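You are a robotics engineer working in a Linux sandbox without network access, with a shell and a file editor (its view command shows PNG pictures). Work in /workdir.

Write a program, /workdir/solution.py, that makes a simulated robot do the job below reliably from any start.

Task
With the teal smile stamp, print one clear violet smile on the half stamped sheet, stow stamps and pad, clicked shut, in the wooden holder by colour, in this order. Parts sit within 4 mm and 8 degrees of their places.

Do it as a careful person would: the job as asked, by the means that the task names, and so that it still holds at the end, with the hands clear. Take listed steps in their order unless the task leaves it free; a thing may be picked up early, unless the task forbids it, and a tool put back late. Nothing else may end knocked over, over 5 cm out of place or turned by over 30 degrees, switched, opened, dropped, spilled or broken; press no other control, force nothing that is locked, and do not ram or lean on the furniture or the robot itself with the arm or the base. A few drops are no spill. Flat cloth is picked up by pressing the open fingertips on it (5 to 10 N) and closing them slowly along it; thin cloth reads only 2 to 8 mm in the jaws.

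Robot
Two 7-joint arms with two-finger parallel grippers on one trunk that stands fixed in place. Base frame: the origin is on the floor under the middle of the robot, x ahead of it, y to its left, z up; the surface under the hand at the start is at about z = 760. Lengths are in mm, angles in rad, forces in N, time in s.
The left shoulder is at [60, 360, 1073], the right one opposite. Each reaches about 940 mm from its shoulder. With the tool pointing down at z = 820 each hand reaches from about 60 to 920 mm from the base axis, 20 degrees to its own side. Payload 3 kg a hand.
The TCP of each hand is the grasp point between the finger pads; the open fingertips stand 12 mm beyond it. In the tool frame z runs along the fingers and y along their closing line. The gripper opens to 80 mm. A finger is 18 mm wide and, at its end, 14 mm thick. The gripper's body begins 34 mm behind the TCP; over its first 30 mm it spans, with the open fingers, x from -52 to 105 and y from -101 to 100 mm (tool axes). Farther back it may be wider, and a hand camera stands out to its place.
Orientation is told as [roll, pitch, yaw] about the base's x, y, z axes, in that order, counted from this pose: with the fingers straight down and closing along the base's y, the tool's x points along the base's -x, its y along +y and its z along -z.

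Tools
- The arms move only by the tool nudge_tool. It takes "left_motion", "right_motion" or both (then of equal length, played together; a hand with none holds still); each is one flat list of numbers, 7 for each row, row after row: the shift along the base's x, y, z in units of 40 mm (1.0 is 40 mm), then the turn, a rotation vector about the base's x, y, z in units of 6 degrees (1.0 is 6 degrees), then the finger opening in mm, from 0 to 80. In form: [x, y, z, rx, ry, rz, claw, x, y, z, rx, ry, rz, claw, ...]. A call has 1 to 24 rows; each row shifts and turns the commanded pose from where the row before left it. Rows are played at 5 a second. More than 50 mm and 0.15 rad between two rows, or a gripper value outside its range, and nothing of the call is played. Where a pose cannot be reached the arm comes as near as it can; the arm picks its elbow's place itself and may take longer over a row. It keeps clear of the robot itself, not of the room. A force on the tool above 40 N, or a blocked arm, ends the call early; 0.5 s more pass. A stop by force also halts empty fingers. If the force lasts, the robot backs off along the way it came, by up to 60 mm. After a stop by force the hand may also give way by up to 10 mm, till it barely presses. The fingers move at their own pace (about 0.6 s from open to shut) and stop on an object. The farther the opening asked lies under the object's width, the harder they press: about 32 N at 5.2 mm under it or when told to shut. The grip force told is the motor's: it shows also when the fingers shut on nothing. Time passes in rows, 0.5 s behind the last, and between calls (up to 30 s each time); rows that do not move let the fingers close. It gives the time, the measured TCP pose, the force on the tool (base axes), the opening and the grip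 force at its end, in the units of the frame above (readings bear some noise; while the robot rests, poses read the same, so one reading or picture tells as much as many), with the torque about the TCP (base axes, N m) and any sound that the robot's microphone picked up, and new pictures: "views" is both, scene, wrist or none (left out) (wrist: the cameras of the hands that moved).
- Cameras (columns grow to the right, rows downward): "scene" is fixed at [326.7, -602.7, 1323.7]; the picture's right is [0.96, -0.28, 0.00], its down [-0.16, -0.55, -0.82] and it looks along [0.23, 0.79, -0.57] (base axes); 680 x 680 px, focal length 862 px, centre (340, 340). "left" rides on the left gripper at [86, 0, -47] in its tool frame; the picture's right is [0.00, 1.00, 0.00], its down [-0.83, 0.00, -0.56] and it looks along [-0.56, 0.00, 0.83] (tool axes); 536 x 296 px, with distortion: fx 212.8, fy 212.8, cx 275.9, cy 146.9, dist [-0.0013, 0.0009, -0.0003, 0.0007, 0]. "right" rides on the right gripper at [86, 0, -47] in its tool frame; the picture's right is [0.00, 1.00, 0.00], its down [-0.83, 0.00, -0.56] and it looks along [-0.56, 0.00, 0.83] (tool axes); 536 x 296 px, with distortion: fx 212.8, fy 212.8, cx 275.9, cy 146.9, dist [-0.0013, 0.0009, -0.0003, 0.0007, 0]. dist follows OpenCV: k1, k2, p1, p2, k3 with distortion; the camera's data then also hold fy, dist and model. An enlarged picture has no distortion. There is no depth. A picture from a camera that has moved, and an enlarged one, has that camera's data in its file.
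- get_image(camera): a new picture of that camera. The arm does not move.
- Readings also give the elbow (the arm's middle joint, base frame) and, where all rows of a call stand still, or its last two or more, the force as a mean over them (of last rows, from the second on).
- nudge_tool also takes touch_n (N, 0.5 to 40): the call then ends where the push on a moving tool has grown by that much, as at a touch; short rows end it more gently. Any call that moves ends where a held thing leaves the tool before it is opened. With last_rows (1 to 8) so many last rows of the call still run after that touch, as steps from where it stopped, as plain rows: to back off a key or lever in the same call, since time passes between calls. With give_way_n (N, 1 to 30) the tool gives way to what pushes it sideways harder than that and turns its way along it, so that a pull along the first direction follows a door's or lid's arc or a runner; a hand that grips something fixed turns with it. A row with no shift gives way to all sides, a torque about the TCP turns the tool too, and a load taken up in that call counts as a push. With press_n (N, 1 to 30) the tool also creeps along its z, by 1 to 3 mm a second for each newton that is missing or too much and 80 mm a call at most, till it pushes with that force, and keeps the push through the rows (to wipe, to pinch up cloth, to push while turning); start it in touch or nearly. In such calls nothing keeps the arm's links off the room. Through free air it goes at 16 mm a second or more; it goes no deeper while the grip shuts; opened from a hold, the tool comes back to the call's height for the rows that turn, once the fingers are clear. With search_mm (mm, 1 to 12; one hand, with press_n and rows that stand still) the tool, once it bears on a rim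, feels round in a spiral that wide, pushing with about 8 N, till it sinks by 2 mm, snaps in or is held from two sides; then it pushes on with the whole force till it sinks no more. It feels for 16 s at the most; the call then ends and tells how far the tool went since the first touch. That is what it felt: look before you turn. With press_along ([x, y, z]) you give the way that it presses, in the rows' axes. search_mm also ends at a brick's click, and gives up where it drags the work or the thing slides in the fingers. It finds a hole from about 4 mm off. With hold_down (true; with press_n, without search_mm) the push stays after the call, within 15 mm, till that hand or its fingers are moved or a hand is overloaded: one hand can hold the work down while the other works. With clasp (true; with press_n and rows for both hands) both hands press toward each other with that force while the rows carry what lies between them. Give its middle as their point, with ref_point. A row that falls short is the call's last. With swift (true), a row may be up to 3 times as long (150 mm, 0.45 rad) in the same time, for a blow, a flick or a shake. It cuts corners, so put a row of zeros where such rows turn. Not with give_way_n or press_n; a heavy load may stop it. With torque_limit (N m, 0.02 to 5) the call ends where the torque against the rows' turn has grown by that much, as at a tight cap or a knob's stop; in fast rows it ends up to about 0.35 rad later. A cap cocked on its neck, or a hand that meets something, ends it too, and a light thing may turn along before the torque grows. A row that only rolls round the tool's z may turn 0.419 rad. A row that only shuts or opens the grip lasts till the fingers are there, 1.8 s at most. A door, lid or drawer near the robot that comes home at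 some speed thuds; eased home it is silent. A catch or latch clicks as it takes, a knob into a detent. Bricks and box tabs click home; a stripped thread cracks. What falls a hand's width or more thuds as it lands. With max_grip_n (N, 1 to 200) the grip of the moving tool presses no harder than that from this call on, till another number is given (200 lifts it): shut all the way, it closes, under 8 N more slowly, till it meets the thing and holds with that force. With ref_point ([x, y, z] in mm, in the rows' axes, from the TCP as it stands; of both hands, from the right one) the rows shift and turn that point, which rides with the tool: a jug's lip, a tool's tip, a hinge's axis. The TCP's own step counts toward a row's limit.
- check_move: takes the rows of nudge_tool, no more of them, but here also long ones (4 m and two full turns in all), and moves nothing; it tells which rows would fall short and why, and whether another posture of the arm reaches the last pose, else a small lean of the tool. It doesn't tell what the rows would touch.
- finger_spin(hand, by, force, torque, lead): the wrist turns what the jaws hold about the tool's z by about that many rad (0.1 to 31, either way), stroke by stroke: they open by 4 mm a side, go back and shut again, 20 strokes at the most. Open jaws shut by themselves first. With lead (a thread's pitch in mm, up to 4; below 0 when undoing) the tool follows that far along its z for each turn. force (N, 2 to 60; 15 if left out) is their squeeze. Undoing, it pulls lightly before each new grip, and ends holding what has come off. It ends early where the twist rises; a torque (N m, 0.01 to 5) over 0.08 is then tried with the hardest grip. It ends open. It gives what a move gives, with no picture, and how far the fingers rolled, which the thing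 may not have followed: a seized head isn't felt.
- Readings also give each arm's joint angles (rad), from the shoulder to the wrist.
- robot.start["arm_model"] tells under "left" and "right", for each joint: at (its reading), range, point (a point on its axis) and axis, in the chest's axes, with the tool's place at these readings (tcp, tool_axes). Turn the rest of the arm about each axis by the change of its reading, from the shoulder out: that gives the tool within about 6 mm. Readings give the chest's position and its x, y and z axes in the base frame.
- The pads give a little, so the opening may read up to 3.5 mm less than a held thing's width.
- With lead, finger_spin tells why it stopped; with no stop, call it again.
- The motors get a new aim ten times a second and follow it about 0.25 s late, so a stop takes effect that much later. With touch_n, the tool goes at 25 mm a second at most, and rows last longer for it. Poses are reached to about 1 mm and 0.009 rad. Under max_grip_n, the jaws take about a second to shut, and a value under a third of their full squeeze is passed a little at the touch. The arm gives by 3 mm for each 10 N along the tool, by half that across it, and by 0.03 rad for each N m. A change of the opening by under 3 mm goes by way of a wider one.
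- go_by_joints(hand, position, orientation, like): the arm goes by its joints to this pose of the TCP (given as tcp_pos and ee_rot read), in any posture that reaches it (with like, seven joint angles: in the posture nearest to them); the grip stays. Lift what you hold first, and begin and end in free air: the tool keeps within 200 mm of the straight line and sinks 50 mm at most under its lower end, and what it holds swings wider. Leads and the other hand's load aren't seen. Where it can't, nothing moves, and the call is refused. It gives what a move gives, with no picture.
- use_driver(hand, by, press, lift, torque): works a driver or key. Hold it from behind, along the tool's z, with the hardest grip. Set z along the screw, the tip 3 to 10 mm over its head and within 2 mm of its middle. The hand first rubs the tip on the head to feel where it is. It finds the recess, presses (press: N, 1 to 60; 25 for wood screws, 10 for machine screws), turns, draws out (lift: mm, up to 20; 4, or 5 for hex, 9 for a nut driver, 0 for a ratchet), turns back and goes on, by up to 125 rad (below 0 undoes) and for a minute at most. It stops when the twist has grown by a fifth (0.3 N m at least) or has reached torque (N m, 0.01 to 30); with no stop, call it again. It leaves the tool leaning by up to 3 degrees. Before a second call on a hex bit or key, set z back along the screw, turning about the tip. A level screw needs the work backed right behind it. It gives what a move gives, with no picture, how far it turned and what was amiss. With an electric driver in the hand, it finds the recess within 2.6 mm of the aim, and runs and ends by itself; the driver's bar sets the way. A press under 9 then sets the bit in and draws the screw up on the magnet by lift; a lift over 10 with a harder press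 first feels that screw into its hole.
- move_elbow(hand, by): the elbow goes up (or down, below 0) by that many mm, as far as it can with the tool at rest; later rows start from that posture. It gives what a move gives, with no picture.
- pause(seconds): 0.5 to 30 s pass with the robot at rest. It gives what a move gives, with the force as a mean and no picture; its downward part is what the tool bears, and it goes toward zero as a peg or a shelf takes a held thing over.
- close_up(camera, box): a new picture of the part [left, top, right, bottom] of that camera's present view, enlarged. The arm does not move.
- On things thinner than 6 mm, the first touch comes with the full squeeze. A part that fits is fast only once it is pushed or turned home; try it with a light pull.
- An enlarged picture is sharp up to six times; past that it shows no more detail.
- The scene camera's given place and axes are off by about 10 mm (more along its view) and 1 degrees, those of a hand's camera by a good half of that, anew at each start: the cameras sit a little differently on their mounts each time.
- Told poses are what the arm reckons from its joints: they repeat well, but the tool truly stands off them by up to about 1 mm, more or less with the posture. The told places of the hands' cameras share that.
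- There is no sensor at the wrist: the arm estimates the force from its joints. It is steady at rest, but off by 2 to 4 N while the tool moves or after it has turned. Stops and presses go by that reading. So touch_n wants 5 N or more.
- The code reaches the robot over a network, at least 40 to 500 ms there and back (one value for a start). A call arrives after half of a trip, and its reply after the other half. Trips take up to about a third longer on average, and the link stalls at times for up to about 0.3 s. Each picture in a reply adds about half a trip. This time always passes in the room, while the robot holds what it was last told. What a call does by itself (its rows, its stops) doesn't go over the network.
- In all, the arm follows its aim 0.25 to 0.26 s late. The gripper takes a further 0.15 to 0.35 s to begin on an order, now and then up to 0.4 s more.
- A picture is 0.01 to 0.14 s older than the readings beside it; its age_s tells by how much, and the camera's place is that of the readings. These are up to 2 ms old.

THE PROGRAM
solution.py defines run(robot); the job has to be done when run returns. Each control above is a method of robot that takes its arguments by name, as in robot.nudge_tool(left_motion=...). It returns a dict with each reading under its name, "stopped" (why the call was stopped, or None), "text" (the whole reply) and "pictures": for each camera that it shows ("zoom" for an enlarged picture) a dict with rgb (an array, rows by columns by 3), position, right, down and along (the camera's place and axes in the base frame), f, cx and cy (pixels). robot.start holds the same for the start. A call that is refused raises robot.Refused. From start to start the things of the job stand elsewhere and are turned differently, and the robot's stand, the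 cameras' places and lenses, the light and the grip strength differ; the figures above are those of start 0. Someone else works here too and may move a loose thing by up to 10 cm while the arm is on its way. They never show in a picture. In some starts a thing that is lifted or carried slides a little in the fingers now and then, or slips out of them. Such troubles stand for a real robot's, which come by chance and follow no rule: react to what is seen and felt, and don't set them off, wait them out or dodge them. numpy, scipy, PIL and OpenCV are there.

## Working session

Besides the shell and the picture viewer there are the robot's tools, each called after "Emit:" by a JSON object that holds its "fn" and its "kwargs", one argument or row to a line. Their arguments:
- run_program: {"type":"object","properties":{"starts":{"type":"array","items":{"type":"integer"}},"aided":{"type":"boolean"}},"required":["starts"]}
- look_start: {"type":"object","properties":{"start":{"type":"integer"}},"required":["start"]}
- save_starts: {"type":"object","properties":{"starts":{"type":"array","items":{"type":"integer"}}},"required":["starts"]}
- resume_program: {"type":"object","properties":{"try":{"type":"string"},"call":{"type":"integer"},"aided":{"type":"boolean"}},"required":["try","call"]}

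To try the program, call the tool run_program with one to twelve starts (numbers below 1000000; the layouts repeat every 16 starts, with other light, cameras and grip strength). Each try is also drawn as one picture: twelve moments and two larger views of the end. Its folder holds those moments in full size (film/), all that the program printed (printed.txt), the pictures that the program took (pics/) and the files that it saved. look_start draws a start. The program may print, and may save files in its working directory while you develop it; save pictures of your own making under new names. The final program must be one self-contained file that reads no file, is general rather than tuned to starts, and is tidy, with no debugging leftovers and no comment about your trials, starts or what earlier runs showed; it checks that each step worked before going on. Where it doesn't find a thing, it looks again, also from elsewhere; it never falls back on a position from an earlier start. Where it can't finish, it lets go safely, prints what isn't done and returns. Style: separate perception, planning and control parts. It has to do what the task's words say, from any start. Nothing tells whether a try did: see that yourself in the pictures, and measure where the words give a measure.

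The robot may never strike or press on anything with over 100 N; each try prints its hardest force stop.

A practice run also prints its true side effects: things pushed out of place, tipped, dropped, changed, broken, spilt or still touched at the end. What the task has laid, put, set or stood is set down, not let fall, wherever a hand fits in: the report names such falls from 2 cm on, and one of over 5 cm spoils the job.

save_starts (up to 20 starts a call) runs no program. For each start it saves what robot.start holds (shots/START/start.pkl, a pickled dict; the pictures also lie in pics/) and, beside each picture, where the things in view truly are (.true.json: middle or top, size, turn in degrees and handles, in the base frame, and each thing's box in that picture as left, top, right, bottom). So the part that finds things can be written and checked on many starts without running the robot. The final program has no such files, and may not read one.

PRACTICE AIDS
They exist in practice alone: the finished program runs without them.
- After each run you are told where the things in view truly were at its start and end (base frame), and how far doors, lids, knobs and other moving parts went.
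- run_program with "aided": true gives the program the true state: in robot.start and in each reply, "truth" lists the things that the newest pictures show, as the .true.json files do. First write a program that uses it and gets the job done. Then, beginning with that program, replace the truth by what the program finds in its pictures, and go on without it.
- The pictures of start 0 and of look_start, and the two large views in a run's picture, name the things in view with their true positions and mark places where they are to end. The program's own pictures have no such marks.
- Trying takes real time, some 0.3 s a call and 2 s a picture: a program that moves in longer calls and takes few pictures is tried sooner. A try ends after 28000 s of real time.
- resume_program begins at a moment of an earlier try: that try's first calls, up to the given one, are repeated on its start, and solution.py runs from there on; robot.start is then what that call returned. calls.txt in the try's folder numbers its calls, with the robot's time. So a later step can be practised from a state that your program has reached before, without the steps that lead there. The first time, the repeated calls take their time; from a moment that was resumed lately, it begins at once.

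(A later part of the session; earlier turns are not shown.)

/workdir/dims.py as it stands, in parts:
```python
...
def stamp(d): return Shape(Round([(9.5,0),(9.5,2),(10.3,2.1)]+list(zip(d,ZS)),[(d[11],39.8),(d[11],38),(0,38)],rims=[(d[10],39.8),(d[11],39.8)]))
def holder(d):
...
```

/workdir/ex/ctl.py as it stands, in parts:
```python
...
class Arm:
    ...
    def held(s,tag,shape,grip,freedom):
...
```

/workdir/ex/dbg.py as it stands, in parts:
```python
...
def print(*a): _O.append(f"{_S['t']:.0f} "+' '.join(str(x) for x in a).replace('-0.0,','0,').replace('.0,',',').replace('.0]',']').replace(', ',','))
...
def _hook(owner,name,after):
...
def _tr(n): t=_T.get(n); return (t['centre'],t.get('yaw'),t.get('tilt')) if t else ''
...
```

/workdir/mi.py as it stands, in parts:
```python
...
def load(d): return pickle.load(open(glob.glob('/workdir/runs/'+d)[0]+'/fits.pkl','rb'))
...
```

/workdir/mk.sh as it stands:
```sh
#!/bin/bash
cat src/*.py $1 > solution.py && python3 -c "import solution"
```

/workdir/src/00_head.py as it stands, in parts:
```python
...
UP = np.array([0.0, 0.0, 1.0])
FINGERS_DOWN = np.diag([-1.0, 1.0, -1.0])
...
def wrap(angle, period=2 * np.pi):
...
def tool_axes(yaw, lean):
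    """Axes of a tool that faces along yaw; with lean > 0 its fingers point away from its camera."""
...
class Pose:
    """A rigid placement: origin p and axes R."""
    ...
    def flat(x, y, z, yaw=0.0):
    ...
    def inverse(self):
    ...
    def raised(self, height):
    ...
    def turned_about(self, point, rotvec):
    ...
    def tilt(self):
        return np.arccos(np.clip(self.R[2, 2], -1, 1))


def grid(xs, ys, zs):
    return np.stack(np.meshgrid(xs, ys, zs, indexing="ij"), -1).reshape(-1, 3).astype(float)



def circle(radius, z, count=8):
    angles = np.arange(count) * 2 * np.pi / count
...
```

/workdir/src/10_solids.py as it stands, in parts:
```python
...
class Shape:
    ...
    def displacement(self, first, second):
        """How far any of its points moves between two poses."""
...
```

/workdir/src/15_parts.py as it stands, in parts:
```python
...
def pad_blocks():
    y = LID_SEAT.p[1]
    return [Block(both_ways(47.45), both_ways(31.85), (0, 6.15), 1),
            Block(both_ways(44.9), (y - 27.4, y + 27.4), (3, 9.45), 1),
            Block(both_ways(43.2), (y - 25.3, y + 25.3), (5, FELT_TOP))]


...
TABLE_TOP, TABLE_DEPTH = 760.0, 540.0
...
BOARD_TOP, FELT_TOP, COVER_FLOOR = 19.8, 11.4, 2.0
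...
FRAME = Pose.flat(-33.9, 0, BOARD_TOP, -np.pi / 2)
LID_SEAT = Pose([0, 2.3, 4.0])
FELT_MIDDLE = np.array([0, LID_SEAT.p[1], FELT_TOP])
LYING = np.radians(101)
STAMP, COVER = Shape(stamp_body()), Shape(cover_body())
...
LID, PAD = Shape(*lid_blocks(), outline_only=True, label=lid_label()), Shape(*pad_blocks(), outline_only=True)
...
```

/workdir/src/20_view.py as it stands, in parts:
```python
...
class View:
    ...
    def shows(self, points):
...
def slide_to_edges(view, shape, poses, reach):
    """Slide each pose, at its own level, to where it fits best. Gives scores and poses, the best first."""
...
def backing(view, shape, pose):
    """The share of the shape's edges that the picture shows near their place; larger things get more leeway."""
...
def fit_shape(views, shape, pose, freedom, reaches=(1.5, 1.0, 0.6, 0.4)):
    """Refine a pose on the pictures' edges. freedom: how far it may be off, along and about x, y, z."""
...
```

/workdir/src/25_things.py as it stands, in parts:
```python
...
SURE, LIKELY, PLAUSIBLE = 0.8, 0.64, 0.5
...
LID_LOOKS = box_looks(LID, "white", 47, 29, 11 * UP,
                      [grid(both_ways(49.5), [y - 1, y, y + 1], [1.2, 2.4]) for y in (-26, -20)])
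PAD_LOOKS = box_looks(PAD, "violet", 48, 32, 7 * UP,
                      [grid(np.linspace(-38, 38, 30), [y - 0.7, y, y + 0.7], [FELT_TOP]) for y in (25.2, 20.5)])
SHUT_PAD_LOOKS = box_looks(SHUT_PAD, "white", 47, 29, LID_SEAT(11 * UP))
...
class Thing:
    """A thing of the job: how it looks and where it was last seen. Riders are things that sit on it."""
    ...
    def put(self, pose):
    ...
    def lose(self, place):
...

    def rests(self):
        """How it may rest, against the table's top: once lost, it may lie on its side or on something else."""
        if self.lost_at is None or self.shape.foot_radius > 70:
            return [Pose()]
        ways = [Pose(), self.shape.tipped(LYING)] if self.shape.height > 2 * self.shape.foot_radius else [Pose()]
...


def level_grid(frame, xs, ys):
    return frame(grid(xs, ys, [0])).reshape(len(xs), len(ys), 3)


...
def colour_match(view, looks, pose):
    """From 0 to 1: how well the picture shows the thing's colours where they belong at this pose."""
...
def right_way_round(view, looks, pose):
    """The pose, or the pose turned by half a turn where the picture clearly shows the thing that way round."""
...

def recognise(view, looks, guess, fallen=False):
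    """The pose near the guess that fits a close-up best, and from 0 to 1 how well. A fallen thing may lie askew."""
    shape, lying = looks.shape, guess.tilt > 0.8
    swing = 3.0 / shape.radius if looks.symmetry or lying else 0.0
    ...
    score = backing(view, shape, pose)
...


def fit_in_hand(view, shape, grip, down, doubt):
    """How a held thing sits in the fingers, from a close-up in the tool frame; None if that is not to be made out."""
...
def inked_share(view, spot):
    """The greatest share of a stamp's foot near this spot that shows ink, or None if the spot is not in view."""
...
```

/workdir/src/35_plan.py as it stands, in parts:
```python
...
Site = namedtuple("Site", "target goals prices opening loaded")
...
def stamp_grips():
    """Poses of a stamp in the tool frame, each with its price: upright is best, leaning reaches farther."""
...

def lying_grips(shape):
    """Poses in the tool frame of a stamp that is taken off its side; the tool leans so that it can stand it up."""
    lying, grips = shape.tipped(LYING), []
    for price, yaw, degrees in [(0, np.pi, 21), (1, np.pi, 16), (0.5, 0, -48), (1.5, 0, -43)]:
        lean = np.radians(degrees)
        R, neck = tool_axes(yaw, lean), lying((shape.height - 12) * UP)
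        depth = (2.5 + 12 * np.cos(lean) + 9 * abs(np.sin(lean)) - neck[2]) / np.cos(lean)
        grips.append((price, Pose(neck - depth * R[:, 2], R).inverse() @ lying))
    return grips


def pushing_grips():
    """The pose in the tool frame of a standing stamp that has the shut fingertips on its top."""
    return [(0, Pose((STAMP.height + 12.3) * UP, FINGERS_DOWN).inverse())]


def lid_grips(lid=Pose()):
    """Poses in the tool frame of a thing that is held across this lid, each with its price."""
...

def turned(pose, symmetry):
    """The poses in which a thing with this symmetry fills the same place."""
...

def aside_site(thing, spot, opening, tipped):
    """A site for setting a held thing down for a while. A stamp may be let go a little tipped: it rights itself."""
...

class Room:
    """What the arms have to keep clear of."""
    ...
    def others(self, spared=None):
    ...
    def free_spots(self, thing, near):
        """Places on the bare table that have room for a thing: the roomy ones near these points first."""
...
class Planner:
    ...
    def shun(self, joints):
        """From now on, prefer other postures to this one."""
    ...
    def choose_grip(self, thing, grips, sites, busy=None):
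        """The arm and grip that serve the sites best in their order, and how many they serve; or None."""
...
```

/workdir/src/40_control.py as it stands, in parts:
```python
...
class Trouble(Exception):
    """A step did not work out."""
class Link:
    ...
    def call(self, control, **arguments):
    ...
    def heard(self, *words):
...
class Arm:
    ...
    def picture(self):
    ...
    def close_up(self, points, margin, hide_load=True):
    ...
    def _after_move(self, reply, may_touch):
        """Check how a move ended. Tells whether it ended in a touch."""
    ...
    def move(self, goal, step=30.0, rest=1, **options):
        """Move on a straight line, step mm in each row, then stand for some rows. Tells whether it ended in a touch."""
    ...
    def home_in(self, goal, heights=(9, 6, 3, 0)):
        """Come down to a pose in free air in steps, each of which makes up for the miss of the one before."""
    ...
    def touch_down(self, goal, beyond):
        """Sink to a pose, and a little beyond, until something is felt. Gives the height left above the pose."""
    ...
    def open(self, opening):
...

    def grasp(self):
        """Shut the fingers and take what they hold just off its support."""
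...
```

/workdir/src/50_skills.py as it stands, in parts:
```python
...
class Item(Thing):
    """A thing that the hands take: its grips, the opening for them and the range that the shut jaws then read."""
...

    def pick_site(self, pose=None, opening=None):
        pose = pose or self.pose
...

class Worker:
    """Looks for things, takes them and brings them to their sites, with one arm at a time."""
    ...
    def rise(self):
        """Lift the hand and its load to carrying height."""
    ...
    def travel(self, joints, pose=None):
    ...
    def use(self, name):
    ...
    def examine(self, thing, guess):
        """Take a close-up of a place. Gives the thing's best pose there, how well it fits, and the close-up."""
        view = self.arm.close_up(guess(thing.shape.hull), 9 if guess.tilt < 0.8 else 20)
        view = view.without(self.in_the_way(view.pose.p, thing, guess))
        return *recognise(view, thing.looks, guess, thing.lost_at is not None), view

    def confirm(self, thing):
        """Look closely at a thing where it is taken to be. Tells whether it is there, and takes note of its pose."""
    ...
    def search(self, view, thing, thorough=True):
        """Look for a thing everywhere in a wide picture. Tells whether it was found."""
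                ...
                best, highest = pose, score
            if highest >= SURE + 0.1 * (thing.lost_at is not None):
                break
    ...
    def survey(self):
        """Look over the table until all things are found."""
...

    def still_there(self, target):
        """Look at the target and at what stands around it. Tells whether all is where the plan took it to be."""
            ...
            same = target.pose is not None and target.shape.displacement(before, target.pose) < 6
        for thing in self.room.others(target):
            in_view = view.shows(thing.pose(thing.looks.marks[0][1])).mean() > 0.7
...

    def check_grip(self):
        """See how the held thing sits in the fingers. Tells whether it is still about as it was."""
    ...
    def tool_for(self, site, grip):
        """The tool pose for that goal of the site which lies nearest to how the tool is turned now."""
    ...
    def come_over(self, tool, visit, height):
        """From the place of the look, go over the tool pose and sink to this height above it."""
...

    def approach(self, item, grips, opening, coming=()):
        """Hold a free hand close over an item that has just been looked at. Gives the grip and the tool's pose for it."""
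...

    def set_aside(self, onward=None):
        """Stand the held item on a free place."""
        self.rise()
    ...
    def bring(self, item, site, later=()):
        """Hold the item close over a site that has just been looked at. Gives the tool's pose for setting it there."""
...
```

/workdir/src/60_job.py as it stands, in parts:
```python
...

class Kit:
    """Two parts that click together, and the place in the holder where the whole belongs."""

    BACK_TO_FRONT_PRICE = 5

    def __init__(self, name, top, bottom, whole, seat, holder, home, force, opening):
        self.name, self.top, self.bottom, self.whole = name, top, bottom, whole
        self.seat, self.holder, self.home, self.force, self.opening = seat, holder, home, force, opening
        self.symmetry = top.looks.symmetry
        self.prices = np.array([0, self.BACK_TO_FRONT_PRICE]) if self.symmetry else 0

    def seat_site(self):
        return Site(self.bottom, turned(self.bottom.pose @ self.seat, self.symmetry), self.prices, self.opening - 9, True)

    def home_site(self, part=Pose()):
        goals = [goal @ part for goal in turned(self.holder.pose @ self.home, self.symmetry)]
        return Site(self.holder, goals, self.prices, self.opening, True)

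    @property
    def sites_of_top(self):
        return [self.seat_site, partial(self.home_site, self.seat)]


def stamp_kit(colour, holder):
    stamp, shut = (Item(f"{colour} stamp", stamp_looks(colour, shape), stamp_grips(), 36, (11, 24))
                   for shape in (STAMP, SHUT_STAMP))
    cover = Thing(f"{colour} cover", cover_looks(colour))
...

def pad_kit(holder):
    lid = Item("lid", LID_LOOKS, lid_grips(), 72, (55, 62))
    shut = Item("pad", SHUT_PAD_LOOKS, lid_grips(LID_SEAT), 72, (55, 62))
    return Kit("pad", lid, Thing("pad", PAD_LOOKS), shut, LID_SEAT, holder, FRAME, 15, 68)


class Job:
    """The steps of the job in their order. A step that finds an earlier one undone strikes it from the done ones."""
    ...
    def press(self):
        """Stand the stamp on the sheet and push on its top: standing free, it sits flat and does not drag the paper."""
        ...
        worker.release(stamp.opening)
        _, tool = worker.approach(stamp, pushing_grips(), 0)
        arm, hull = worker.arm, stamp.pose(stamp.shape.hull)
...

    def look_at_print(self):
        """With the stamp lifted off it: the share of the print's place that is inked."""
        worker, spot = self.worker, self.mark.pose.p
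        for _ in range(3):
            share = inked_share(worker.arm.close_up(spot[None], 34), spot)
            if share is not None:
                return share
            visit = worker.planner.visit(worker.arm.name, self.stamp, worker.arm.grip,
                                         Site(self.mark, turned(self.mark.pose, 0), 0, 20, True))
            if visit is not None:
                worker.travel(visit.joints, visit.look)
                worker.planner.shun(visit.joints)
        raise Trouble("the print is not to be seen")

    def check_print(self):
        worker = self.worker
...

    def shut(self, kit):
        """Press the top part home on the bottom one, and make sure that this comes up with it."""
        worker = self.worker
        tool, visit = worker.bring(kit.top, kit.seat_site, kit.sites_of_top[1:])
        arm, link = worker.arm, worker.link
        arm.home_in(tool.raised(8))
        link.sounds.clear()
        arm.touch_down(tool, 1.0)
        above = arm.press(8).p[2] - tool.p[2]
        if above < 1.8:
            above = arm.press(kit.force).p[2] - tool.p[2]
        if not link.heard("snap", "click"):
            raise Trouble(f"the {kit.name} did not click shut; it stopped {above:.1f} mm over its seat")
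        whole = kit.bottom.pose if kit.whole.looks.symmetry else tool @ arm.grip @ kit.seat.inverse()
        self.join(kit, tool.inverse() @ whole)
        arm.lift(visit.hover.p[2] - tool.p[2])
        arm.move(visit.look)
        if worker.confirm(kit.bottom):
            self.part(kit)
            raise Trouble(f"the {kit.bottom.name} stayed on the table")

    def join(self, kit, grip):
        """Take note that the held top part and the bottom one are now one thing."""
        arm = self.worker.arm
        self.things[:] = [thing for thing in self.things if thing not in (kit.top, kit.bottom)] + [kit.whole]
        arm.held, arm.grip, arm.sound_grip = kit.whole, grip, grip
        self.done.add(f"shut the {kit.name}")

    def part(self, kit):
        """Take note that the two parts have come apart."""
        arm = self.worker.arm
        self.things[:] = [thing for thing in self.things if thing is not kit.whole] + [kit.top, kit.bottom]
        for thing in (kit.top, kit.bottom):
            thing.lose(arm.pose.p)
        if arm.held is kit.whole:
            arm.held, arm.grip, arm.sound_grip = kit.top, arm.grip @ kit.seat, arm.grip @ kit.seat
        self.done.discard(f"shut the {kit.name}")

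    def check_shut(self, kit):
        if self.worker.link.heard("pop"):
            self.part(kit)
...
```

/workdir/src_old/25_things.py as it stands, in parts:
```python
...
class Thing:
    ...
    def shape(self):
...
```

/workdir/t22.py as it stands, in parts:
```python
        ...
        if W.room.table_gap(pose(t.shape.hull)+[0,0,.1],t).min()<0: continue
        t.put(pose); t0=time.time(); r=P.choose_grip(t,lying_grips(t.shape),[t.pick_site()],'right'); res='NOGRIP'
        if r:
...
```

```bash
cd /workdir && python3 - <<'E'
def sub(p,a,b,n=1):
    s=open(p).read(); assert s.count(a)>=1,(p,a); open(p,'w').write(s.replace(a,b))
def between(p,a,b,new):
    s=open(p).read(); i=s.index(a); j=s.index(b,i); open(p,'w').write(s[:i]+new+s[j:])
open('ed.py','w').write('''def sub(p,a,b):
    p=F(p); s=open(p).read(); assert s.count(a)==1,(p,a,s.count(a)); open(p,'w').write(s.replace(a,b))
def between(p,a,b,new):
    p=F(p); s=open(p).read(); i=s.index(a); j=s.index(b,i) if b else len(s); open(p,'w').write(s[:i]+new+s[j:])
def F(n):
    import glob; return glob.glob(f'/workdir/src/{n}_*')[0] if len(n)==2 else n
''')
E
python3 - <<'E'
from ed import *
between('35','def lying_grips','def pushing_grips','''def lying_grips(shape):
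    """Poses in the tool frame of a stamp that is taken off its side. Only the first grips can stand it up."""
    righting = [(0, np.pi, 21, 12), (2.5, np.pi, 16, 12), (0.5, 0, -48, 12), (3, 0, -43, 12)]
    shifting = [(6 + abs(degrees) / 15 + abs(below_top - 18) / 8, yaw, degrees, below_top)
                for yaw, degrees, below_top in itertools.product((0, np.pi), (0, -18, 18, -36), (18, 8, 28))]
    lying, grips = shape.tipped(LYING), []
    for price, yaw, degrees, below_top in righting + shifting:
        lean = np.radians(degrees)
        R, neck = tool_axes(yaw, lean), lying((shape.height - below_top) * UP)
        depth = (2.2 + 12 * np.cos(lean) + 9 * abs(np.sin(lean)) - neck[2]) / np.cos(lean)
        grips.append((price, Pose(neck - depth * R[:, 2], R).inverse() @ lying))
    return grips


''')
between('35','def lid_grips','def turned','''def box_grips(fingertips, across=0.0):
    """Poses in the tool frame of a box that is held across its width, with the fingertips at this height."""
    grips = []
    for degrees, along, yaw in itertools.product((0, -12, 12, -24, 24, -36), (0, -20, 20), (0, np.pi)):
        lean = np.radians(degrees)
        tool = Pose([along, across, fingertips + 12 * np.cos(lean) + 9 * abs(np.sin(lean))], tool_axes(yaw, lean))
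        grips.append((abs(degrees) / 7 + abs(along) / 8, tool.inverse()))
    return grips


''')
between('35','def aside_site','class Room','''def standing_site(thing, spot, opening, tipped):
    """A site for standing a held thing down for a while. A stamp may be let go a little tipped: it rights itself."""
    tips = np.radians([0, -10, 10, -16, 16, -21, 21] if tipped else [0])
    yaws = np.arange(0, 2 * np.pi - 0.01, np.pi / 10)
    goals = [Pose.flat(*spot, yaw) @ thing.shape.tipped(tip) for tip in tips for yaw in yaws]
    return Site(None, goals, np.repeat(50 * tips ** 2, len(yaws)), opening, True)


''')
sub('15','(0, 6.15), 1)','(0, 6.15), 1)')
between('50','    def pick_site','class Worker','''    def grips_at(self, pose):
        return lying_grips(self.shape) if pose.lying else self.grips

    def pick_site(self, pose=None, opening=None):
        """The site for taking it. A lying stamp may be taken a little askew: the closing fingers turn it."""
        pose = pose or self.pose
        goals, prices = [pose] if self.looks.symmetry else turned(pose, 0), 0
        if pose.lying:
            skews = np.array([0, -0.25, 0.25, -0.5, 0.5])
            goals, prices = [pose.turned_about(pose(26 * UP), skew * UP) for skew in skews], 8 * np.abs(skews)
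        return Site(Thing(self.name, self.looks, pose), goals, prices, self.opening if opening is None else opening, False)


''')
sub('00','''        return np.arccos(np.clip(self.R[2, 2], -1, 1))
''','''        return np.arccos(np.clip(self.R[2, 2], -1, 1))

    @property
    def lying(self):
        return self.tilt > 0.8
''')
sub('00','''astype(float)



''','''astype(float)


''')
sub('25','looks.shape, guess.tilt > 0.8','looks.shape, guess.lying')
sub('50','9 if guess.tilt < 0.8 else 20','20 if guess.lying else 9')
between('50','    def approach','    def set_aside','''    def approach(self, item, grips_at, opening, coming=()):
        """Hold a free hand close over an item that has just been looked at. Gives the grip and the tool's pose for it."""
        for attempt in range(6):
            if attempt > 1:
                self.planner.shun(self.last_goal)
            self.survey()
            site = item.pick_site(opening=opening)
            sites = [site] + [later() for later in coming if not item.pose.lying]
            choice = self.planner.choose_grip(item, grips_at(item.pose), sites, self.arm.name)
            if choice is None:
                item.lose(item.pose.p)
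                raise Trouble(f"no hand can get at the {item.name}")
            name, grip, _ = choice
            self.use(name)
            self.rise()
            self.arm.open(opening)
            visit = self.planner.visit(name, item, grip, site)
            self.travel(visit.joints, visit.look)
            if self.still_there(item, 6 + 3 * attempt):
                tool = self.tool_for(item.pick_site(), grip)
                self.come_over(tool, visit, 30)
                view, marks = self.arm.picture(), item.pose(item.looks.marks[0][1])
                if view.shows(marks).mean() < 0.3 or colour_match(view, item.looks, item.pose) > 0.5:
                    return grip, tool
        raise Trouble(f"the {item.name} does not stay in its place")

    def pick(self, item, coming):
        """Take an item with a grip that suits the sites to come."""
        grip, tool = self.approach(item, item.grips_at, item.opening, coming)
        arm, sound = self.arm, item.rests_flat()
        arm.home_in(tool, (8, 4, 0))
        grip = arm.pose.inverse() @ tool @ Pose([0, tool.inverse()(arm.pose.p)[1], 0]) @ grip
        item.lose(item.pose.p)
        with suppress(Trouble):
            arm.grasp()
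        if not item.widths[0] < arm.width < item.widths[1]:
            arm.open(item.opening)
            raise Trouble(f"the fingers did not close on the {item.name}")
        arm.hold(item, grip, sound)
        self.rise()

    def release(self, opening):
        """Let go of the held item where it is, and rise."""
        arm, item = self.arm, self.arm.held
        pose = arm.pose @ arm.grip
        lowest = pose(item.shape.hull)[:, 2].min() - TABLE_TOP
        level = min((0, FELT_TOP, BOARD_TOP), key=lambda height: abs(lowest - height))
        item.put(pose if pose.lying else Pose.flat(*pose.p[:2], TABLE_TOP + level, pose.yaw))
        arm.open(opening)
        self.rise()

    def _aside_sites(self, onward):
        """Sites for the held item, each with the site that the next grip is to reach from there."""
        arm, item = self.arm, self.arm.held
        spots = list(self.room.free_spots(item, np.array([arm.pose.p] + ([onward.goals[0].p] if onward else [])))[:60:3])
        if item.inked_on is not None and item.inked_on.pose is not None and arm.sound_grip is not None:
            spots.insert(0, item.inked_on.pose(FELT_MIDDLE))
        tipped = not item.looks.symmetry and arm.sound_grip is None
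        for spot in spots:
            yield standing_site(item, spot, item.opening, tipped), onward
        for spot, yaw in itertools.product(spots if tipped else [], np.radians([-90, -125, -55, 180, 110, 0, 55])):
            laid = Pose.flat(*spot, self.room.corner.yaw + yaw) @ item.shape.tipped(LYING)
            yield Site(None, [laid], 0, item.opening, True), standing_site(item, spot, item.opening, True)

    def _aside_visit(self, onward):
        """Where to set the held item down: if that can be, where a new grip gets on with it."""
        arm, item, first = self.arm, self.arm.held, None
        for site, onward in self._aside_sites(onward):
            visit = self.planner.visit(arm.name, item, arm.grip, site)
            if visit is not None:
                first, there = first or (site, visit), site.goals[visit.goal]
                choice = onward and self.planner.choose_grip(item, item.grips_at(there), [item.pick_site(there), onward])
                if onward is None or (choice and choice[2] == 2):
                    return site, visit
        if first is None:
            raise Trouble(f"there is no place to set the {item.name} down")
        return first

''')
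sub('50','"""Stand the held item on a free place."""','"""Set the held item down on a free place."""')
between('50','    def still_there','        for thing in self.room.others(target)','''    def still_there(self, target, leeway=6):
        """Look at the target and at what stands around it. Tells whether all is where the plan took it to be."""
        same, view = True, self.arm.picture()
        if target is not None:
            before = target.pose
            if not self.confirm(target):
                target.lose(before.p)
                self.search(view, target)
            same = target.pose is not None and target.shape.displacement(before, target.pose) < leeway
''')
sub('25','''    def rests(self):''','''    def rests_flat(self):
        """Whether its pose is to be trusted for a fit: upright, and a box on the table or in the holder's frame."""
        height = self.pose.p[2] - TABLE_TOP
        return self.pose.tilt < 0.02 and (not self.looks.symmetry or height < 1)

    def rests(self):''')
sub('25','upright, and a box on the table or in the holder\'s frame','upright and, if it is a box, on the table itself')
sub('40','''    def grasp(self):''','''    def hold(self, item, grip, sound=True):
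        """Take note of what the fingers hold, and how. A sound grip is known well enough to fit the item anywhere."""
        self.held, self.held_width, self.grip, self.sound_grip = item, self.width, grip, grip if sound else None

    def grip_higher(self, height):
        """Loosen the fingers on an item that rests on something, and take hold of it so much higher."""
        item, place = self.held, self.pose @ self.grip
        self.open(self.width + 5)
        self.move(self.aim.raised(height), 2)
        self.opening = 0.0
        self.move(self.aim, rest=3)
        self.hold(item, self.pose.inverse() @ place)

    def grasp(self):''')
between('60','class Kit','    def seat_site','''class Kit:
    """Two parts that click together, and the place in the holder where the whole belongs.

    overgrip: how much too deep the top part is carried for the click; force: what the click takes at the most.
    """

    BACK_TO_FRONT_PRICE = 5

    def __init__(self, name, top, bottom, whole, seat, holder, home, force, opening, overgrip=0.0):
        self.name, self.top, self.bottom, self.whole = name, top, bottom, whole
        self.seat, self.holder, self.home = seat, holder, home
        self.force, self.opening, self.overgrip = force, opening, overgrip
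        self.symmetry = top.looks.symmetry
        self.prices = np.array([0, self.BACK_TO_FRONT_PRICE]) if self.symmetry else 0

''')
between('60','    def seat_site','def stamp_kit','''    def seat_site(self):
        goals = turned((self.bottom.pose @ self.seat).raised(self.overgrip), self.symmetry)
        return Site(self.bottom, goals, self.prices, self.opening - 6, True)

    def home_site(self, part=Pose()):
        goals = [goal @ part for goal in turned(self.holder.pose @ self.home, self.symmetry)]
        return Site(self.holder, goals, self.prices, self.opening, True)

    @property
    def sites_of_top(self):
        """The sites that one grip on the top part is to serve."""
        return [self.seat_site] + ([] if self.overgrip else [partial(self.home_site, self.seat)])


''')
between('60','def pad_kit','class Job','''def pad_kit(holder):
    lid = Item("lid", LID_LOOKS, box_grips(3), 72, (55, 62))
    shut = Item("pad", SHUT_PAD_LOOKS, box_grips(9.6, LID_SEAT.p[1]), 74, (55, 66))
    return Kit("pad", lid, Thing("pad", PAD_LOOKS), shut, LID_SEAT, holder, FRAME, 15, 68, overgrip=3.0)


''')
sub('60','stamp_grips(), 36, (11, 24))','stamp_grips(), 36, (11, 27))')
sub('60','worker.approach(stamp, pushing_grips(), 0)','worker.approach(stamp, pushing_grips, 0)')
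between('35','def pushing_grips','def box_grips','''def pushing_grips(stamp):
    """The pose in the tool frame of a stamp that has the shut fingertips on its top, if it stands at this pose."""
    return [] if stamp.lying else [(0, Pose((STAMP.height + 12.3) * UP, FINGERS_DOWN).inverse())]


''')
E
sed -i 's/lying_grips(t.shape),\[t.pick_site()\]/t.grips_at(pose),[t.pick_site()]/' t22.py
(OMP_NUM_THREADS=1 python3 t22.py 0 > o1 &  OMP_NUM_THREADS=1 python3 t22.py 1 > o2; wait); cat o1 o2 | tr '|' '\n' | grep -v "tip[12][0-9] "
```

```text
0 531,151,-5 ok r0>0 tip101 c3,3 
 598,99,100 ok l0>0 tip101 c2,2 
 533,183,-15 ok r0>0 tip101 c2,4 
 846,191,-45 ok l18>18 tip101 c6,7 
 821,185,-69 ok l0>0 tip101 c6,5 
 862,175,-13 ok l-36>-36 tip101 c4,7 
 800,191,-41 ok l0>0 tip101 c4,5 
 579,124,47 ok r0>0 tip101 c4,2
 581,228,77 ok l0>0 tip101 c7,2 
 530,227,-29 ok r0>0 tip101 c2,2 
 604,84,105 ok l0>0 tip101 c4,2 
 591,221,90 NOGRIP
 715,-3,-99 ok r0>0 tip101 c4,3 
 590,252,116 ok l-36>-36 tip101 c3,2 
 662,261,149 ok r-36>-36 tip101 c9,2
 698,3,-124 ok r0>0 tip101 c2,3 
 695,-85,170 ok r0>0 tip101 c3,3 
Counter({'ok': 63, 'NOGRIP': 1})
1 650,-54,-5 ok r0>0 tip101 c2,2 
 711,-98,100 ok r18>18 tip101 c2,2 
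 654,-26,-15 ok r0>0 tip101 c3,2 
 703,-94,97 ok r0>0 tip101 c3,2 
 609,-72,81 ok r0>0 tip101 c2,3 
 873,-69,-45 ok r-36>-36 tip101 c8,2 
 790,-98,170 ok r0>0 tip101 c2,2 
 852,-60,-69 NOGRIP 
5 713,43,22 ok r18>18 tip101 c3,4 
 732,65,-41 ok l0>0 tip101 c2,2
 733,-66,-147 ok r0>0 tip101 c5,3 
 658,26,44 ok r0>0 tip101 c2,2 
 693,-114,42 ok r0>0 tip101 c3,3 
 618,4,-5 ok r-18>-18 tip101 c3,3 
 667,78,63 NOGRIP
11 681,79,-90 ok r0>0 tip101 c6,2 
 769,-18,-34 ok r-18>-18 tip101 c2,4 
 713,9,78 ok r18>18 tip101 c2,3 
 828,4,-50 ok l-36>-36 tip101 c8,2 
 827,-10,167 ok l-18>-18 tip101 c5,2 
 646,141,147 NOGRIP 
Counter({'ok': 61, 'NOGRIP': 3})
```

```bash
cd /workdir && python3 - <<'E'
from ed import *
between('60','    def look_at_print','    def check_print','''    def look_at_print(self):
        """With the stamp lifted off it: the share of the print's place that is inked."""
        worker, spot = self.worker, self.mark.pose.p
        for attempt in range(4):
            if attempt:
                worker.look_past_load(self.mark, anew=attempt > 1)
            share = inked_share(worker.arm.close_up(spot[None], 34), spot)
            if share is not None:
                return share
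        raise Trouble("the print is not to be seen")

''')
between('60','    def shut(self','    def check_shut','''    def shut(self, kit):
        """Press the top part home on the bottom one, and make sure that this comes up with it."""
        worker = self.worker
        tool, _ = worker.bring(kit.top, kit.seat_site, kit.sites_of_top[1:])
        arm, link = worker.arm, worker.link
        arm.home_in(tool.raised(8 - kit.overgrip))
        link.sounds.clear()
        arm.touch_down(tool, 1.0)
        if kit.overgrip:
            arm.grip_higher(kit.overgrip)
        above = arm.press(8).p[2] - tool.p[2]
        if above < 1.8 + kit.overgrip:
            above = arm.press(kit.force).p[2] - tool.p[2]
        if not link.heard("snap", "click"):
            arm.sound_grip = None if kit.overgrip else arm.sound_grip
            raise Trouble(f"the {kit.name} did not click shut; it stopped {above:.1f} mm over its seat")
        self.join(kit, kit.bottom.pose if kit.symmetry else tool @ arm.grip @ kit.seat.inverse(), tool)
        if kit.overgrip:
            worker.release(kit.opening)
            worker.pick(kit.whole, [kit.home_site])
        worker.look_past_load(kit.bottom)
        if worker.confirm(kit.bottom):
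            self.part(kit)
            raise Trouble(f"the {kit.bottom.name} stayed on the table")

    def join(self, kit, pose, tool):
        """Take note that the held top part and the bottom one are now one thing, at this pose of the tool."""
        self.things[:] = [thing for thing in self.things if thing not in (kit.top, kit.bottom)] + [kit.whole]
        self.worker.arm.hold(kit.whole, tool.inverse() @ pose)
        self.done.add(f"shut the {kit.name}")

    def part(self, kit):
        """Take note that the two parts have come apart."""
        arm = self.worker.arm
        self.things[:] = [thing for thing in self.things if thing is not kit.whole] + [kit.top, kit.bottom]
        for thing in (kit.top, kit.bottom, kit.whole):
            thing.lose(arm.pose.p)
        if arm.held is kit.whole:
            arm.hold(kit.top, arm.grip @ kit.seat, sound=False)
        self.done.discard(f"shut the {kit.name}")

''')
sub('50','''    def check_grip(self):''','''    def look_past_load(self, target, anew=False):
        """Lift the held item so that the camera sees the target under it; anew, with the hand turned another way."""
        self.rise()
        arm, item = self.arm, self.arm.held
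        over = Pose(target.pose.p + 20 * UP, (arm.aim @ arm.grip).R)
        goals = turned(over, item.looks.symmetry) if anew else [over]
        visit = self.planner.visit(arm.name, item, arm.grip, Site(target, goals, 0, arm.width, True))
        if visit is not None and anew:
            self.travel(visit.joints, visit.look)
            self.planner.shun(visit.joints)
        elif visit is not None:
            arm.move(visit.look)

    def check_grip(self):''')
E
cat > t23.py <<'E'
from mi import *
F=load('042_start4')
for i in (80,86,88,89,95,101,103,105,110,116,72,130):
    e=F[i]; v=view(e); g=Pose(*e['guess']); t0=time.time(); p,sc=recognise(v,LID_LOOKS,g,True)
    print(i,np.round(p([0,0,6])-e['truth']['lid']['centre'],1),round(np.degrees(p.tilt),1),round(np.degrees(wrap(p.yaw,np.pi))),round(sc,2),round(fit_shape([v],LID,p,[.01,.01,.01,1e-4,1e-4,1e-4],(.4,)).support,2),round(time.time()-t0,1))
E
python3 t23.py; python3 mi.py 400 4 042_start4:80,86,88,116
```

```text
80 [-4.3 -2.1  3.4] 0.0 35 0.86 0.6 0.2
86 [-1.6  1.2  3.4] 0.0 35 0.8 0.62 0.1
88 [-0.4  0.5 -1.5] 6.2 34 0.8 0.95 0.2
89 [-0.4  0.4 -1.3] 6.2 34 0.8 0.88 0.2
95 [-3.8 -1.5  3.4] 0.0 35 0.85 0.61 0.1
101 [-1.4  0.8  3.4] 0.0 35 0.81 0.62 0.1
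103 [-0.6  0.4 -1.5] 6.2 34 0.8 0.95 0.3
105 [-2.2 -0.6 -0.8] 5.3 34 0.8 0.67 0.3
110 [-3.9 -1.7  3.4] 0.0 35 0.83 0.56 0.2
116 [-7.9 -3.6  3.4] 0.0 35 0.83 0.49 0.2
72 [-0.5  0.3 -0. ] 0.0 9 0.97 0.47 0.2
130 [-0.4 -0.9 -0. ] 0.0 -18 0.99 0.83 0.2
```

View /workdir/v/z.png

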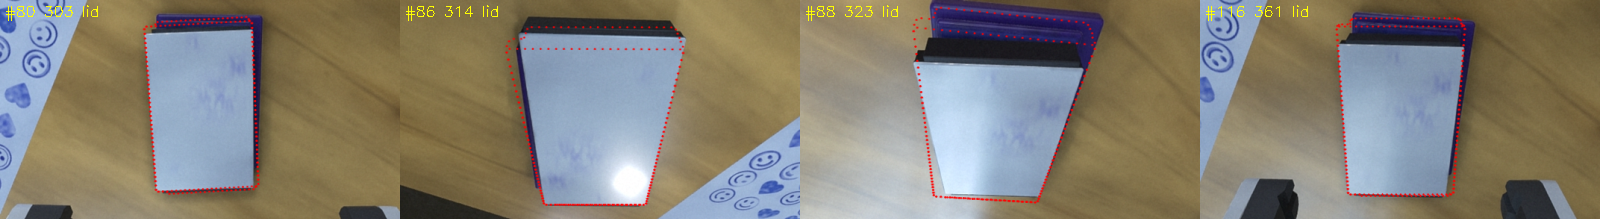

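```bash
cd /workdir && python3 - <<'E'
from ed import *
between('25','def recognise','def fit_in_hand','''def fit_askew(view, shape, level):
    """The pose of a thing that may rest on something else: that of the level fit, unless another fits far better."""
    starts = [level.pose.turned_about(level.pose(shape.middle), tip).raised(height)
              for tip in circle(0.15, 0, 4) for height in (-3, 5)]
    fits = [fit_shape([view], shape, start, [8, 8, 5, 0.15, 0.15, 0.15], (7, 5, 3, 2, 1.2, 0.7, 0.4)) for start in starts]
    best = max(fits, key=lambda fit: fit.support)
    heights = best.pose(shape.hull)[:, 2]
    differs = np.abs(heights - level.pose(shape.hull)[:, 2]).max() > 4
    fits_well = best.support > level.support + 0.15 and backing(view, shape, best.pose) > SURE
    return best.pose if differs and fits_well and -4 < heights.min() - TABLE_TOP < 30 else level.pose


def recognise(view, looks, guess, fallen):
    """The pose near the guess that fits a close-up best, and from 0 to 1 how well. A fallen thing may lie askew."""
    shape = looks.shape
    swing = 3.0 / shape.radius if looks.symmetry or guess.lying else 0.0
    yaws = np.arange(0, 2 * np.pi, 0.14) if guess.lying else np.unique(swing * np.linspace(-3, 3, 13))
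    if fallen and looks.symmetry == np.pi:
        yaws = np.r_[yaws, yaws + np.pi]
    guesses = [guess.turned_about(guess(shape.middle), yaw * UP) for yaw in yaws]
    start = slide_to_edges(view, shape, guesses, 12 if guess.lying else 7)[0][1]
    fit = fit_shape([view], shape, start, [6, 6, 0.01, 1e-4, 1e-4, swing + 1e-6])
    pose = fit_askew(view, shape, fit) if fallen and swing and fit.support < SURE else fit.pose
    if colour_match(view, looks, pose) < 0.5:
        return pose, 0.0
    return right_way_round(view, looks, pose), backing(view, shape, pose)


''')
between('25','    def rests_flat','def level_grid','''    @property
    def fallen(self):
        """Whether it is small enough to fall, and is either lost or not flat on the table."""
        flat = self.pose is not None and self.pose.tilt < 0.02 and self.pose.p[2] < TABLE_TOP + 1
        return self.shape.foot_radius < 70 and not flat and (self.pose is not None or self.lost_at is not None)

    def rests(self):
        """How it may rest, against the table's top: once fallen, it may lie on its side or on something else."""
        if not self.fallen:
            return [Pose()]
        ways = [Pose(), self.shape.tipped(LYING)] if self.shape.height > 2 * self.shape.foot_radius else [Pose()]
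        return [way.raised(level) for level in (0, FELT_TOP, BOARD_TOP, BOARD_TOP + 6.5) for way in ways]


''')
sub('50','guess, thing.lost_at is not None), view','guess, thing.fallen), view')
sub('50','0.1 * (thing.lost_at is not None)','0.1 * thing.fallen')
sub('50','item.rests_flat()','not (item.fallen if item.looks.symmetry else item.pose.lying)')
E
python3 t23.py
```

```text
80 [-1.  -0.6 -0.4] 6.3 34 0.98 0.96 0.4
86 [-0.6 -0.  -0.9] 5.9 34 0.99 0.93 0.4
88 [-0.4  0.5 -1.5] 6.2 34 0.98 0.94 0.4
89 [-0.4  0.4 -1.3] 6.2 34 0.97 0.88 0.4
95 [-0.9 -0.3 -0.6] 6.0 34 0.98 0.97 0.4
101 [-0.3 -0.2 -0.7] 5.9 34 0.99 0.91 0.3
103 [-0.6  0.4 -1.5] 6.2 34 0.98 0.95 0.3
105 [-2.2 -0.6 -0.8] 5.3 34 0.94 0.67 0.4
110 [-1.2 -0.5 -0.3] 6.0 34 0.98 0.98 0.4
116 [-7.9 -3.6  3.4] 0.0 35 0.83 0.49 0.4
72 [-0.5  0.3 -0. ] 0.0 9 0.97 0.47 0.4
130 [-0.4 -0.9 -0. ] 0.0 -18 0.99 0.83 0.2
```

```bash
cd /workdir && cat > ex/drop.py <<'E'

_rng=np.random.default_rng(); _dropped=set()
def _maybe(W,p):
    a=W.arm
    if a.held and a.sound_grip is not None and id(a.held) not in _dropped and _rng.random()<p:
        _dropped.add(id(a.held)); name=a.held.name; d=_rng.normal(0,.15,2); r=a.aim.R[:,1]*_rng.uniform(-1,1); w=min(a.width+12,80)
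        row=lambda s,o,z=0:[float(x) for x in (*(d*s),z,*(r*s),o)]
        a.link.call('nudge_tool',**{a.name+'_motion':row(1,0,.1)+row(1,w)+row(1,w)+row(0,w)*2+row(-1,w)*2+row(-1,w,-.1)+row(0,0)*3})
        a.link.call('get_image',camera='scene'); print('DROP',name,_tr(name)); a._after_move({'stopped':None},False)
_hook(Worker,'travel',lambda r,s,*a: _maybe(s,.3))
_hook(Worker,'pick',lambda r,s,*a: _maybe(s,.2))
E
./mk.sh "ex/dbg.py ex/drop.py"
```

```text
(no output)
```

Emit:
{"fn": "run_program", "kwargs": {
  "starts": [0,6,9,10],
  "aided": true
}}

```text
start 0: the program ran to its end; ended at 2797 s after 1157 calls; force stops 0; side effects: teal stamp on the floor; picture: runs/045_start0/film.png
truly, at the start (base frame, mm): teal smile stamp middle [705.0, 24.0, 780.0], turned -113.0 degrees; half stamped sheet middle [623.0, -241.0, 760.0], its own corners [[463.0, -155.0, 760.0], [489.0, -364.0, 760.0], [784.0, -327.0, 760.0], [758.0, -119.0, 761.0]], 100% lying open; wooden stamp holder middle [682.0, 191.0, 774.0], turned -112.0 degrees; violet ink pad middle [518.0, -92.0, 766.0], turned 100.0 degrees; cover of the teal stamp middle [518.0, 15.0, 763.0], turned 7.0 degrees; cover of the pink stamp middle [505.0, 193.0, 763.0], turned 86.0 degrees; cover of the cream stamp middle [545.0, 95.0, 763.0], turned 87.0 degrees; lid of the violet ink pad middle [692.0, -47.0, 766.0], turned -102.0 degrees; pink wink stamp middle [603.0, 53.0, 780.0], turned 87.0 degrees; cream heart stamp middle [776.0, 46.0, 780.0], turned -21.0 degrees
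truly, at the end (base frame, mm): teal smile stamp middle [596.0, -58.0, 11.0], turned 92.0 degrees; half stamped sheet middle [623.0, -241.0, 760.0], its own corners [[463.0, -155.0, 760.0], [489.0, -364.0, 760.0], [784.0, -327.0, 760.0], [758.0, -119.0, 761.0]], 100% lying open; wooden stamp holder middle [682.0, 191.0, 774.0], turned -112.0 degrees; violet ink pad middle [518.0, -92.0, 766.0], turned 100.0 degrees; cover of the teal stamp middle [517.0, 15.0, 763.0], turned 7.0 degrees; cover of the pink stamp middle [505.0, 193.0, 763.0], turned 86.0 degrees; cover of the cream stamp middle [545.0, 95.0, 763.0], turned 87.0 degrees; lid of the violet ink pad middle [692.0, -47.0, 766.0], turned -102.0 degrees; pink wink stamp middle [603.0, 53.0, 780.0], turned 87.0 degrees; cream heart stamp middle [776.0, 46.0, 780.0], turned -21.0 degrees
36 DROP teal stamp ([663,-125,12],37,98) | 38 ink the teal stamp: the teal stamp slipped out of the fingers | 485 ink the teal stamp: not found: teal stamp | 951 ink the teal stamp: not found: teal stamp | 1439 ink the teal stamp: not found: teal stamp | 1879 ink the teal stamp: not found: teal stamp | 2323 ink the teal stamp: not found: teal stamp | 2775 ink the teal stamp: not found: teal stamp | 2797 not done: ink the teal stamp,print the smile,check the print,shut the teal stamp,stow the teal stamp,shut the pink stamp,stow the pink stamp,shut | 2797 cpu 2116

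start 6: the program ran to its end; ended at 543 s after 393 calls; force stops 0; side effects: none; picture: runs/045_start6/film.png
truly, at the start (base frame, mm): teal smile stamp middle [732.0, 11.0, 780.0], turned -92.0 degrees; half stamped sheet middle [673.0, -241.0, 760.0], its own corners [[513.0, -155.0, 760.0], [539.0, -364.0, 760.0], [834.0, -327.0, 760.0], [808.0, -119.0, 761.0]], 100% lying open; wooden stamp holder middle [763.0, 157.0, 774.0], turned -47.0 degrees; violet ink pad middle [583.0, -57.0, 766.0], turned -92.0 degrees; cover of the teal stamp middle [568.0, 40.0, 763.0], turned -104.0 degrees; cover of the pink stamp middle [586.0, 256.0, 763.0], turned 118.0 degrees; cover of the cream stamp middle [595.0, 121.0, 763.0], turned -109.0 degrees; lid of the violet ink pad middle [786.0, -68.0, 766.0], turned -105.0 degrees; pink wink stamp middle [669.0, 25.0, 780.0], turned -5.0 degrees; cream heart stamp middle [828.0, 12.0, 780.0], turned 94.0 degrees
truly, at the end (base frame, mm): teal smile stamp middle [761.0, 92.0, 802.0], turned 16.0 degrees; half stamped sheet middle [673.0, -241.0, 760.0], its own corners [[513.0, -155.0, 760.0], [539.0, -364.0, 760.0], [834.0, -327.0, 760.0], [808.0, -119.0, 761.0]], 100% lying open; wooden stamp holder middle [763.0, 157.0, 774.0], turned -47.0 degrees; violet ink pad middle [740.0, 182.0, 786.0], turned -47.0 degrees; cover of the teal stamp middle [761.0, 92.0, 783.0], turned 17.0 degrees; cover of the pink stamp middle [794.0, 123.0, 783.0], turned 105.0 degrees; cover of the cream stamp middle [828.0, 154.0, 783.0], turned -156.0 degrees; lid of the violet ink pad middle [742.0, 180.0, 790.0], turned -47.0 degrees; pink wink stamp middle [794.0, 123.0, 802.0], turned 50.0 degrees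; cream heart stamp middle [828.0, 154.0, 802.0], turned 171.0 degrees
40 DROP teal stamp ([688,-8,780],-105,0) | 42 ink the teal stamp: the teal stamp slipped out of the fingers | 140 inked 0.4 | 382 DROP lid ([796,-82,766],-104,0) | 384 shut the pad: the lid slipped out of the fingers | 471 DROP pad ([562,-38,766],-92,0) | 473 shut the pad: the pad slipped out of the fingers | 543 cpu 30

start 9: the program ran to its end; ended at 798 s after 606 calls; force stops 0; side effects: none; picture: runs/045_start9/film.png
truly, at the start (base frame, mm): teal smile stamp middle [749.0, -72.0, 780.0], turned -93.0 degrees; half stamped sheet middle [673.0, -341.0, 760.0], its own corners [[513.0, -255.0, 760.0], [539.0, -464.0, 760.0], [834.0, -427.0, 760.0], [808.0, -219.0, 761.0]], 100% lying open; wooden stamp holder middle [754.0, 50.0, 774.0], turned -104.0 degrees; violet ink pad middle [589.0, -144.0, 766.0], turned -93.0 degrees; cover of the teal stamp middle [605.0, -57.0, 763.0], turned -157.0 degrees; cover of the pink stamp middle [600.0, 99.0, 763.0], turned -25.0 degrees; cover of the cream stamp middle [557.0, 15.0, 763.0], turned 106.0 degrees; lid of the violet ink pad middle [735.0, -144.0, 766.0], turned -90.0 degrees; pink wink stamp middle [669.0, -74.0, 780.0], turned -53.0 degrees; cream heart stamp middle [873.0, -50.0, 780.0], turned 173.0 degrees
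truly, at the end (base frame, mm): teal smile stamp middle [699.0, 16.0, 802.0], turned 89.0 degrees; half stamped sheet middle [673.0, -341.0, 760.0], its own corners [[513.0, -255.0, 760.0], [539.0, -464.0, 760.0], [834.0, -427.0, 760.0], [808.0, -219.0, 761.0]], 100% lying open; wooden stamp holder middle [754.0, 50.0, 774.0], turned -104.0 degrees; violet ink pad middle [762.0, 83.0, 786.0], turned -105.0 degrees; cover of the teal stamp middle [699.0, 16.0, 783.0], turned -59.0 degrees; cover of the pink stamp middle [742.0, 5.0, 783.0], turned -6.0 degrees; cover of the cream stamp middle [787.0, -7.0, 783.0], turned 159.0 degrees; lid of the violet ink pad middle [762.0, 80.0, 790.0], turned -105.0 degrees; pink wink stamp middle [742.0, 5.0, 802.0], turned 14.0 degrees; cream heart stamp middle [787.0, -7.0, 802.0], turned 134.0 degrees
the fingers | 62 aside teal stamp [848.2,-173.5,762.6] [0,16,72] | 102 SLID #31 False ([0,0.1,2.2],[0,0,-0]) | 164 inked 0.41 | 229 DROP pink stamp ([658,107,771],-60,101) | 231 shut the pink stamp: the pink stamp slipped out of the fingers | 257 SLID #64 False ([-4.8,0.4,-1.7],[-1,1,0]) | 257 aside pink stamp [646.5,125.4,774.2] [-180,79,90.3] | 294 aside pink stamp [622.1,25.3,762.6] [0,16,90] | 332 SLID #79 False ([0,0.1,2.1],[0,0,-0]) | 405 DROP cream stamp ([646,23,771],-114,101) | 407 shut the cream stamp: the cream stamp slipped out of the fingers | 453 aside cream stamp [621.9,50.3,774.2] [180,79,0.3] | 490 SLID #114 False ([0.6,0.1,-1.7],[0,0,0]) | 490 aside cream stamp [596.8,75.2,763.4] [0,21,108] | 660 shut the pad: the pad did not click shut; it stopped 0.9 mm over its seat | 662 SLID #161 False ([-0.3,0.4,2.2],[-1,-1,0]) | 662 aside lid [572.2,0,760] [0,0,-36] | 798 cpu 107

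start 10: the program did not end by itself; ended at 9048 s after 4844 calls; force stops 0; side effects: pink cover on the floor; pink stamp on the floor; picture: runs/045_start10/film.png
truly, at the start (base frame, mm): teal smile stamp middle [741.0, 37.0, 780.0], turned -174.0 degrees; half stamped sheet middle [673.0, -241.0, 760.0], its own corners [[513.0, -155.0, 760.0], [539.0, -364.0, 760.0], [834.0, -327.0, 760.0], [808.0, -119.0, 761.0]], 100% lying open; wooden stamp holder middle [694.0, 162.0, 774.0], turned -95.0 degrees; violet ink pad middle [633.0, -59.0, 766.0], turned -105.0 degrees; cover of the teal stamp middle [596.0, 26.0, 763.0], turned -83.0 degrees; cover of the pink stamp middle [671.0, 281.0, 763.0], turned -6.0 degrees; cover of the cream stamp middle [541.0, 13.0, 763.0], turned 55.0 degrees; lid of the violet ink pad middle [789.0, -59.0, 766.0], turned -99.0 degrees; pink wink stamp middle [683.0, 44.0, 780.0], turned 17.0 degrees; cream heart stamp middle [813.0, 57.0, 780.0], turned 179.0 degrees
truly, at the end (base frame, mm): teal smile stamp middle [645.0, 120.0, 802.0], turned -24.0 degrees; half stamped sheet middle [673.0, -241.0, 760.0], its own corners [[513.0, -155.0, 760.0], [539.0, -364.0, 760.0], [833.0, -327.0, 760.0], [808.0, -119.0, 761.0]], 100% lying open; wooden stamp holder middle [694.0, 162.0, 774.0], turned -95.0 degrees; violet ink pad middle [623.0, -62.0, 766.0], turned -105.0 degrees; cover of the pink stamp middle [291.0, 532.0, 14.0], turned 40.0 degrees; cover of the cream stamp middle [541.0, 13.0, 763.0], turned 55.0 degrees; lid of the violet ink pad middle [789.0, -59.0, 766.0], turned -99.0 degrees; pink wink stamp middle [279.0, 546.0, 10.0], turned 54.0 degrees; cream heart stamp middle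 [813.0, 57.0, 780.0], turned 179.0 degrees
```

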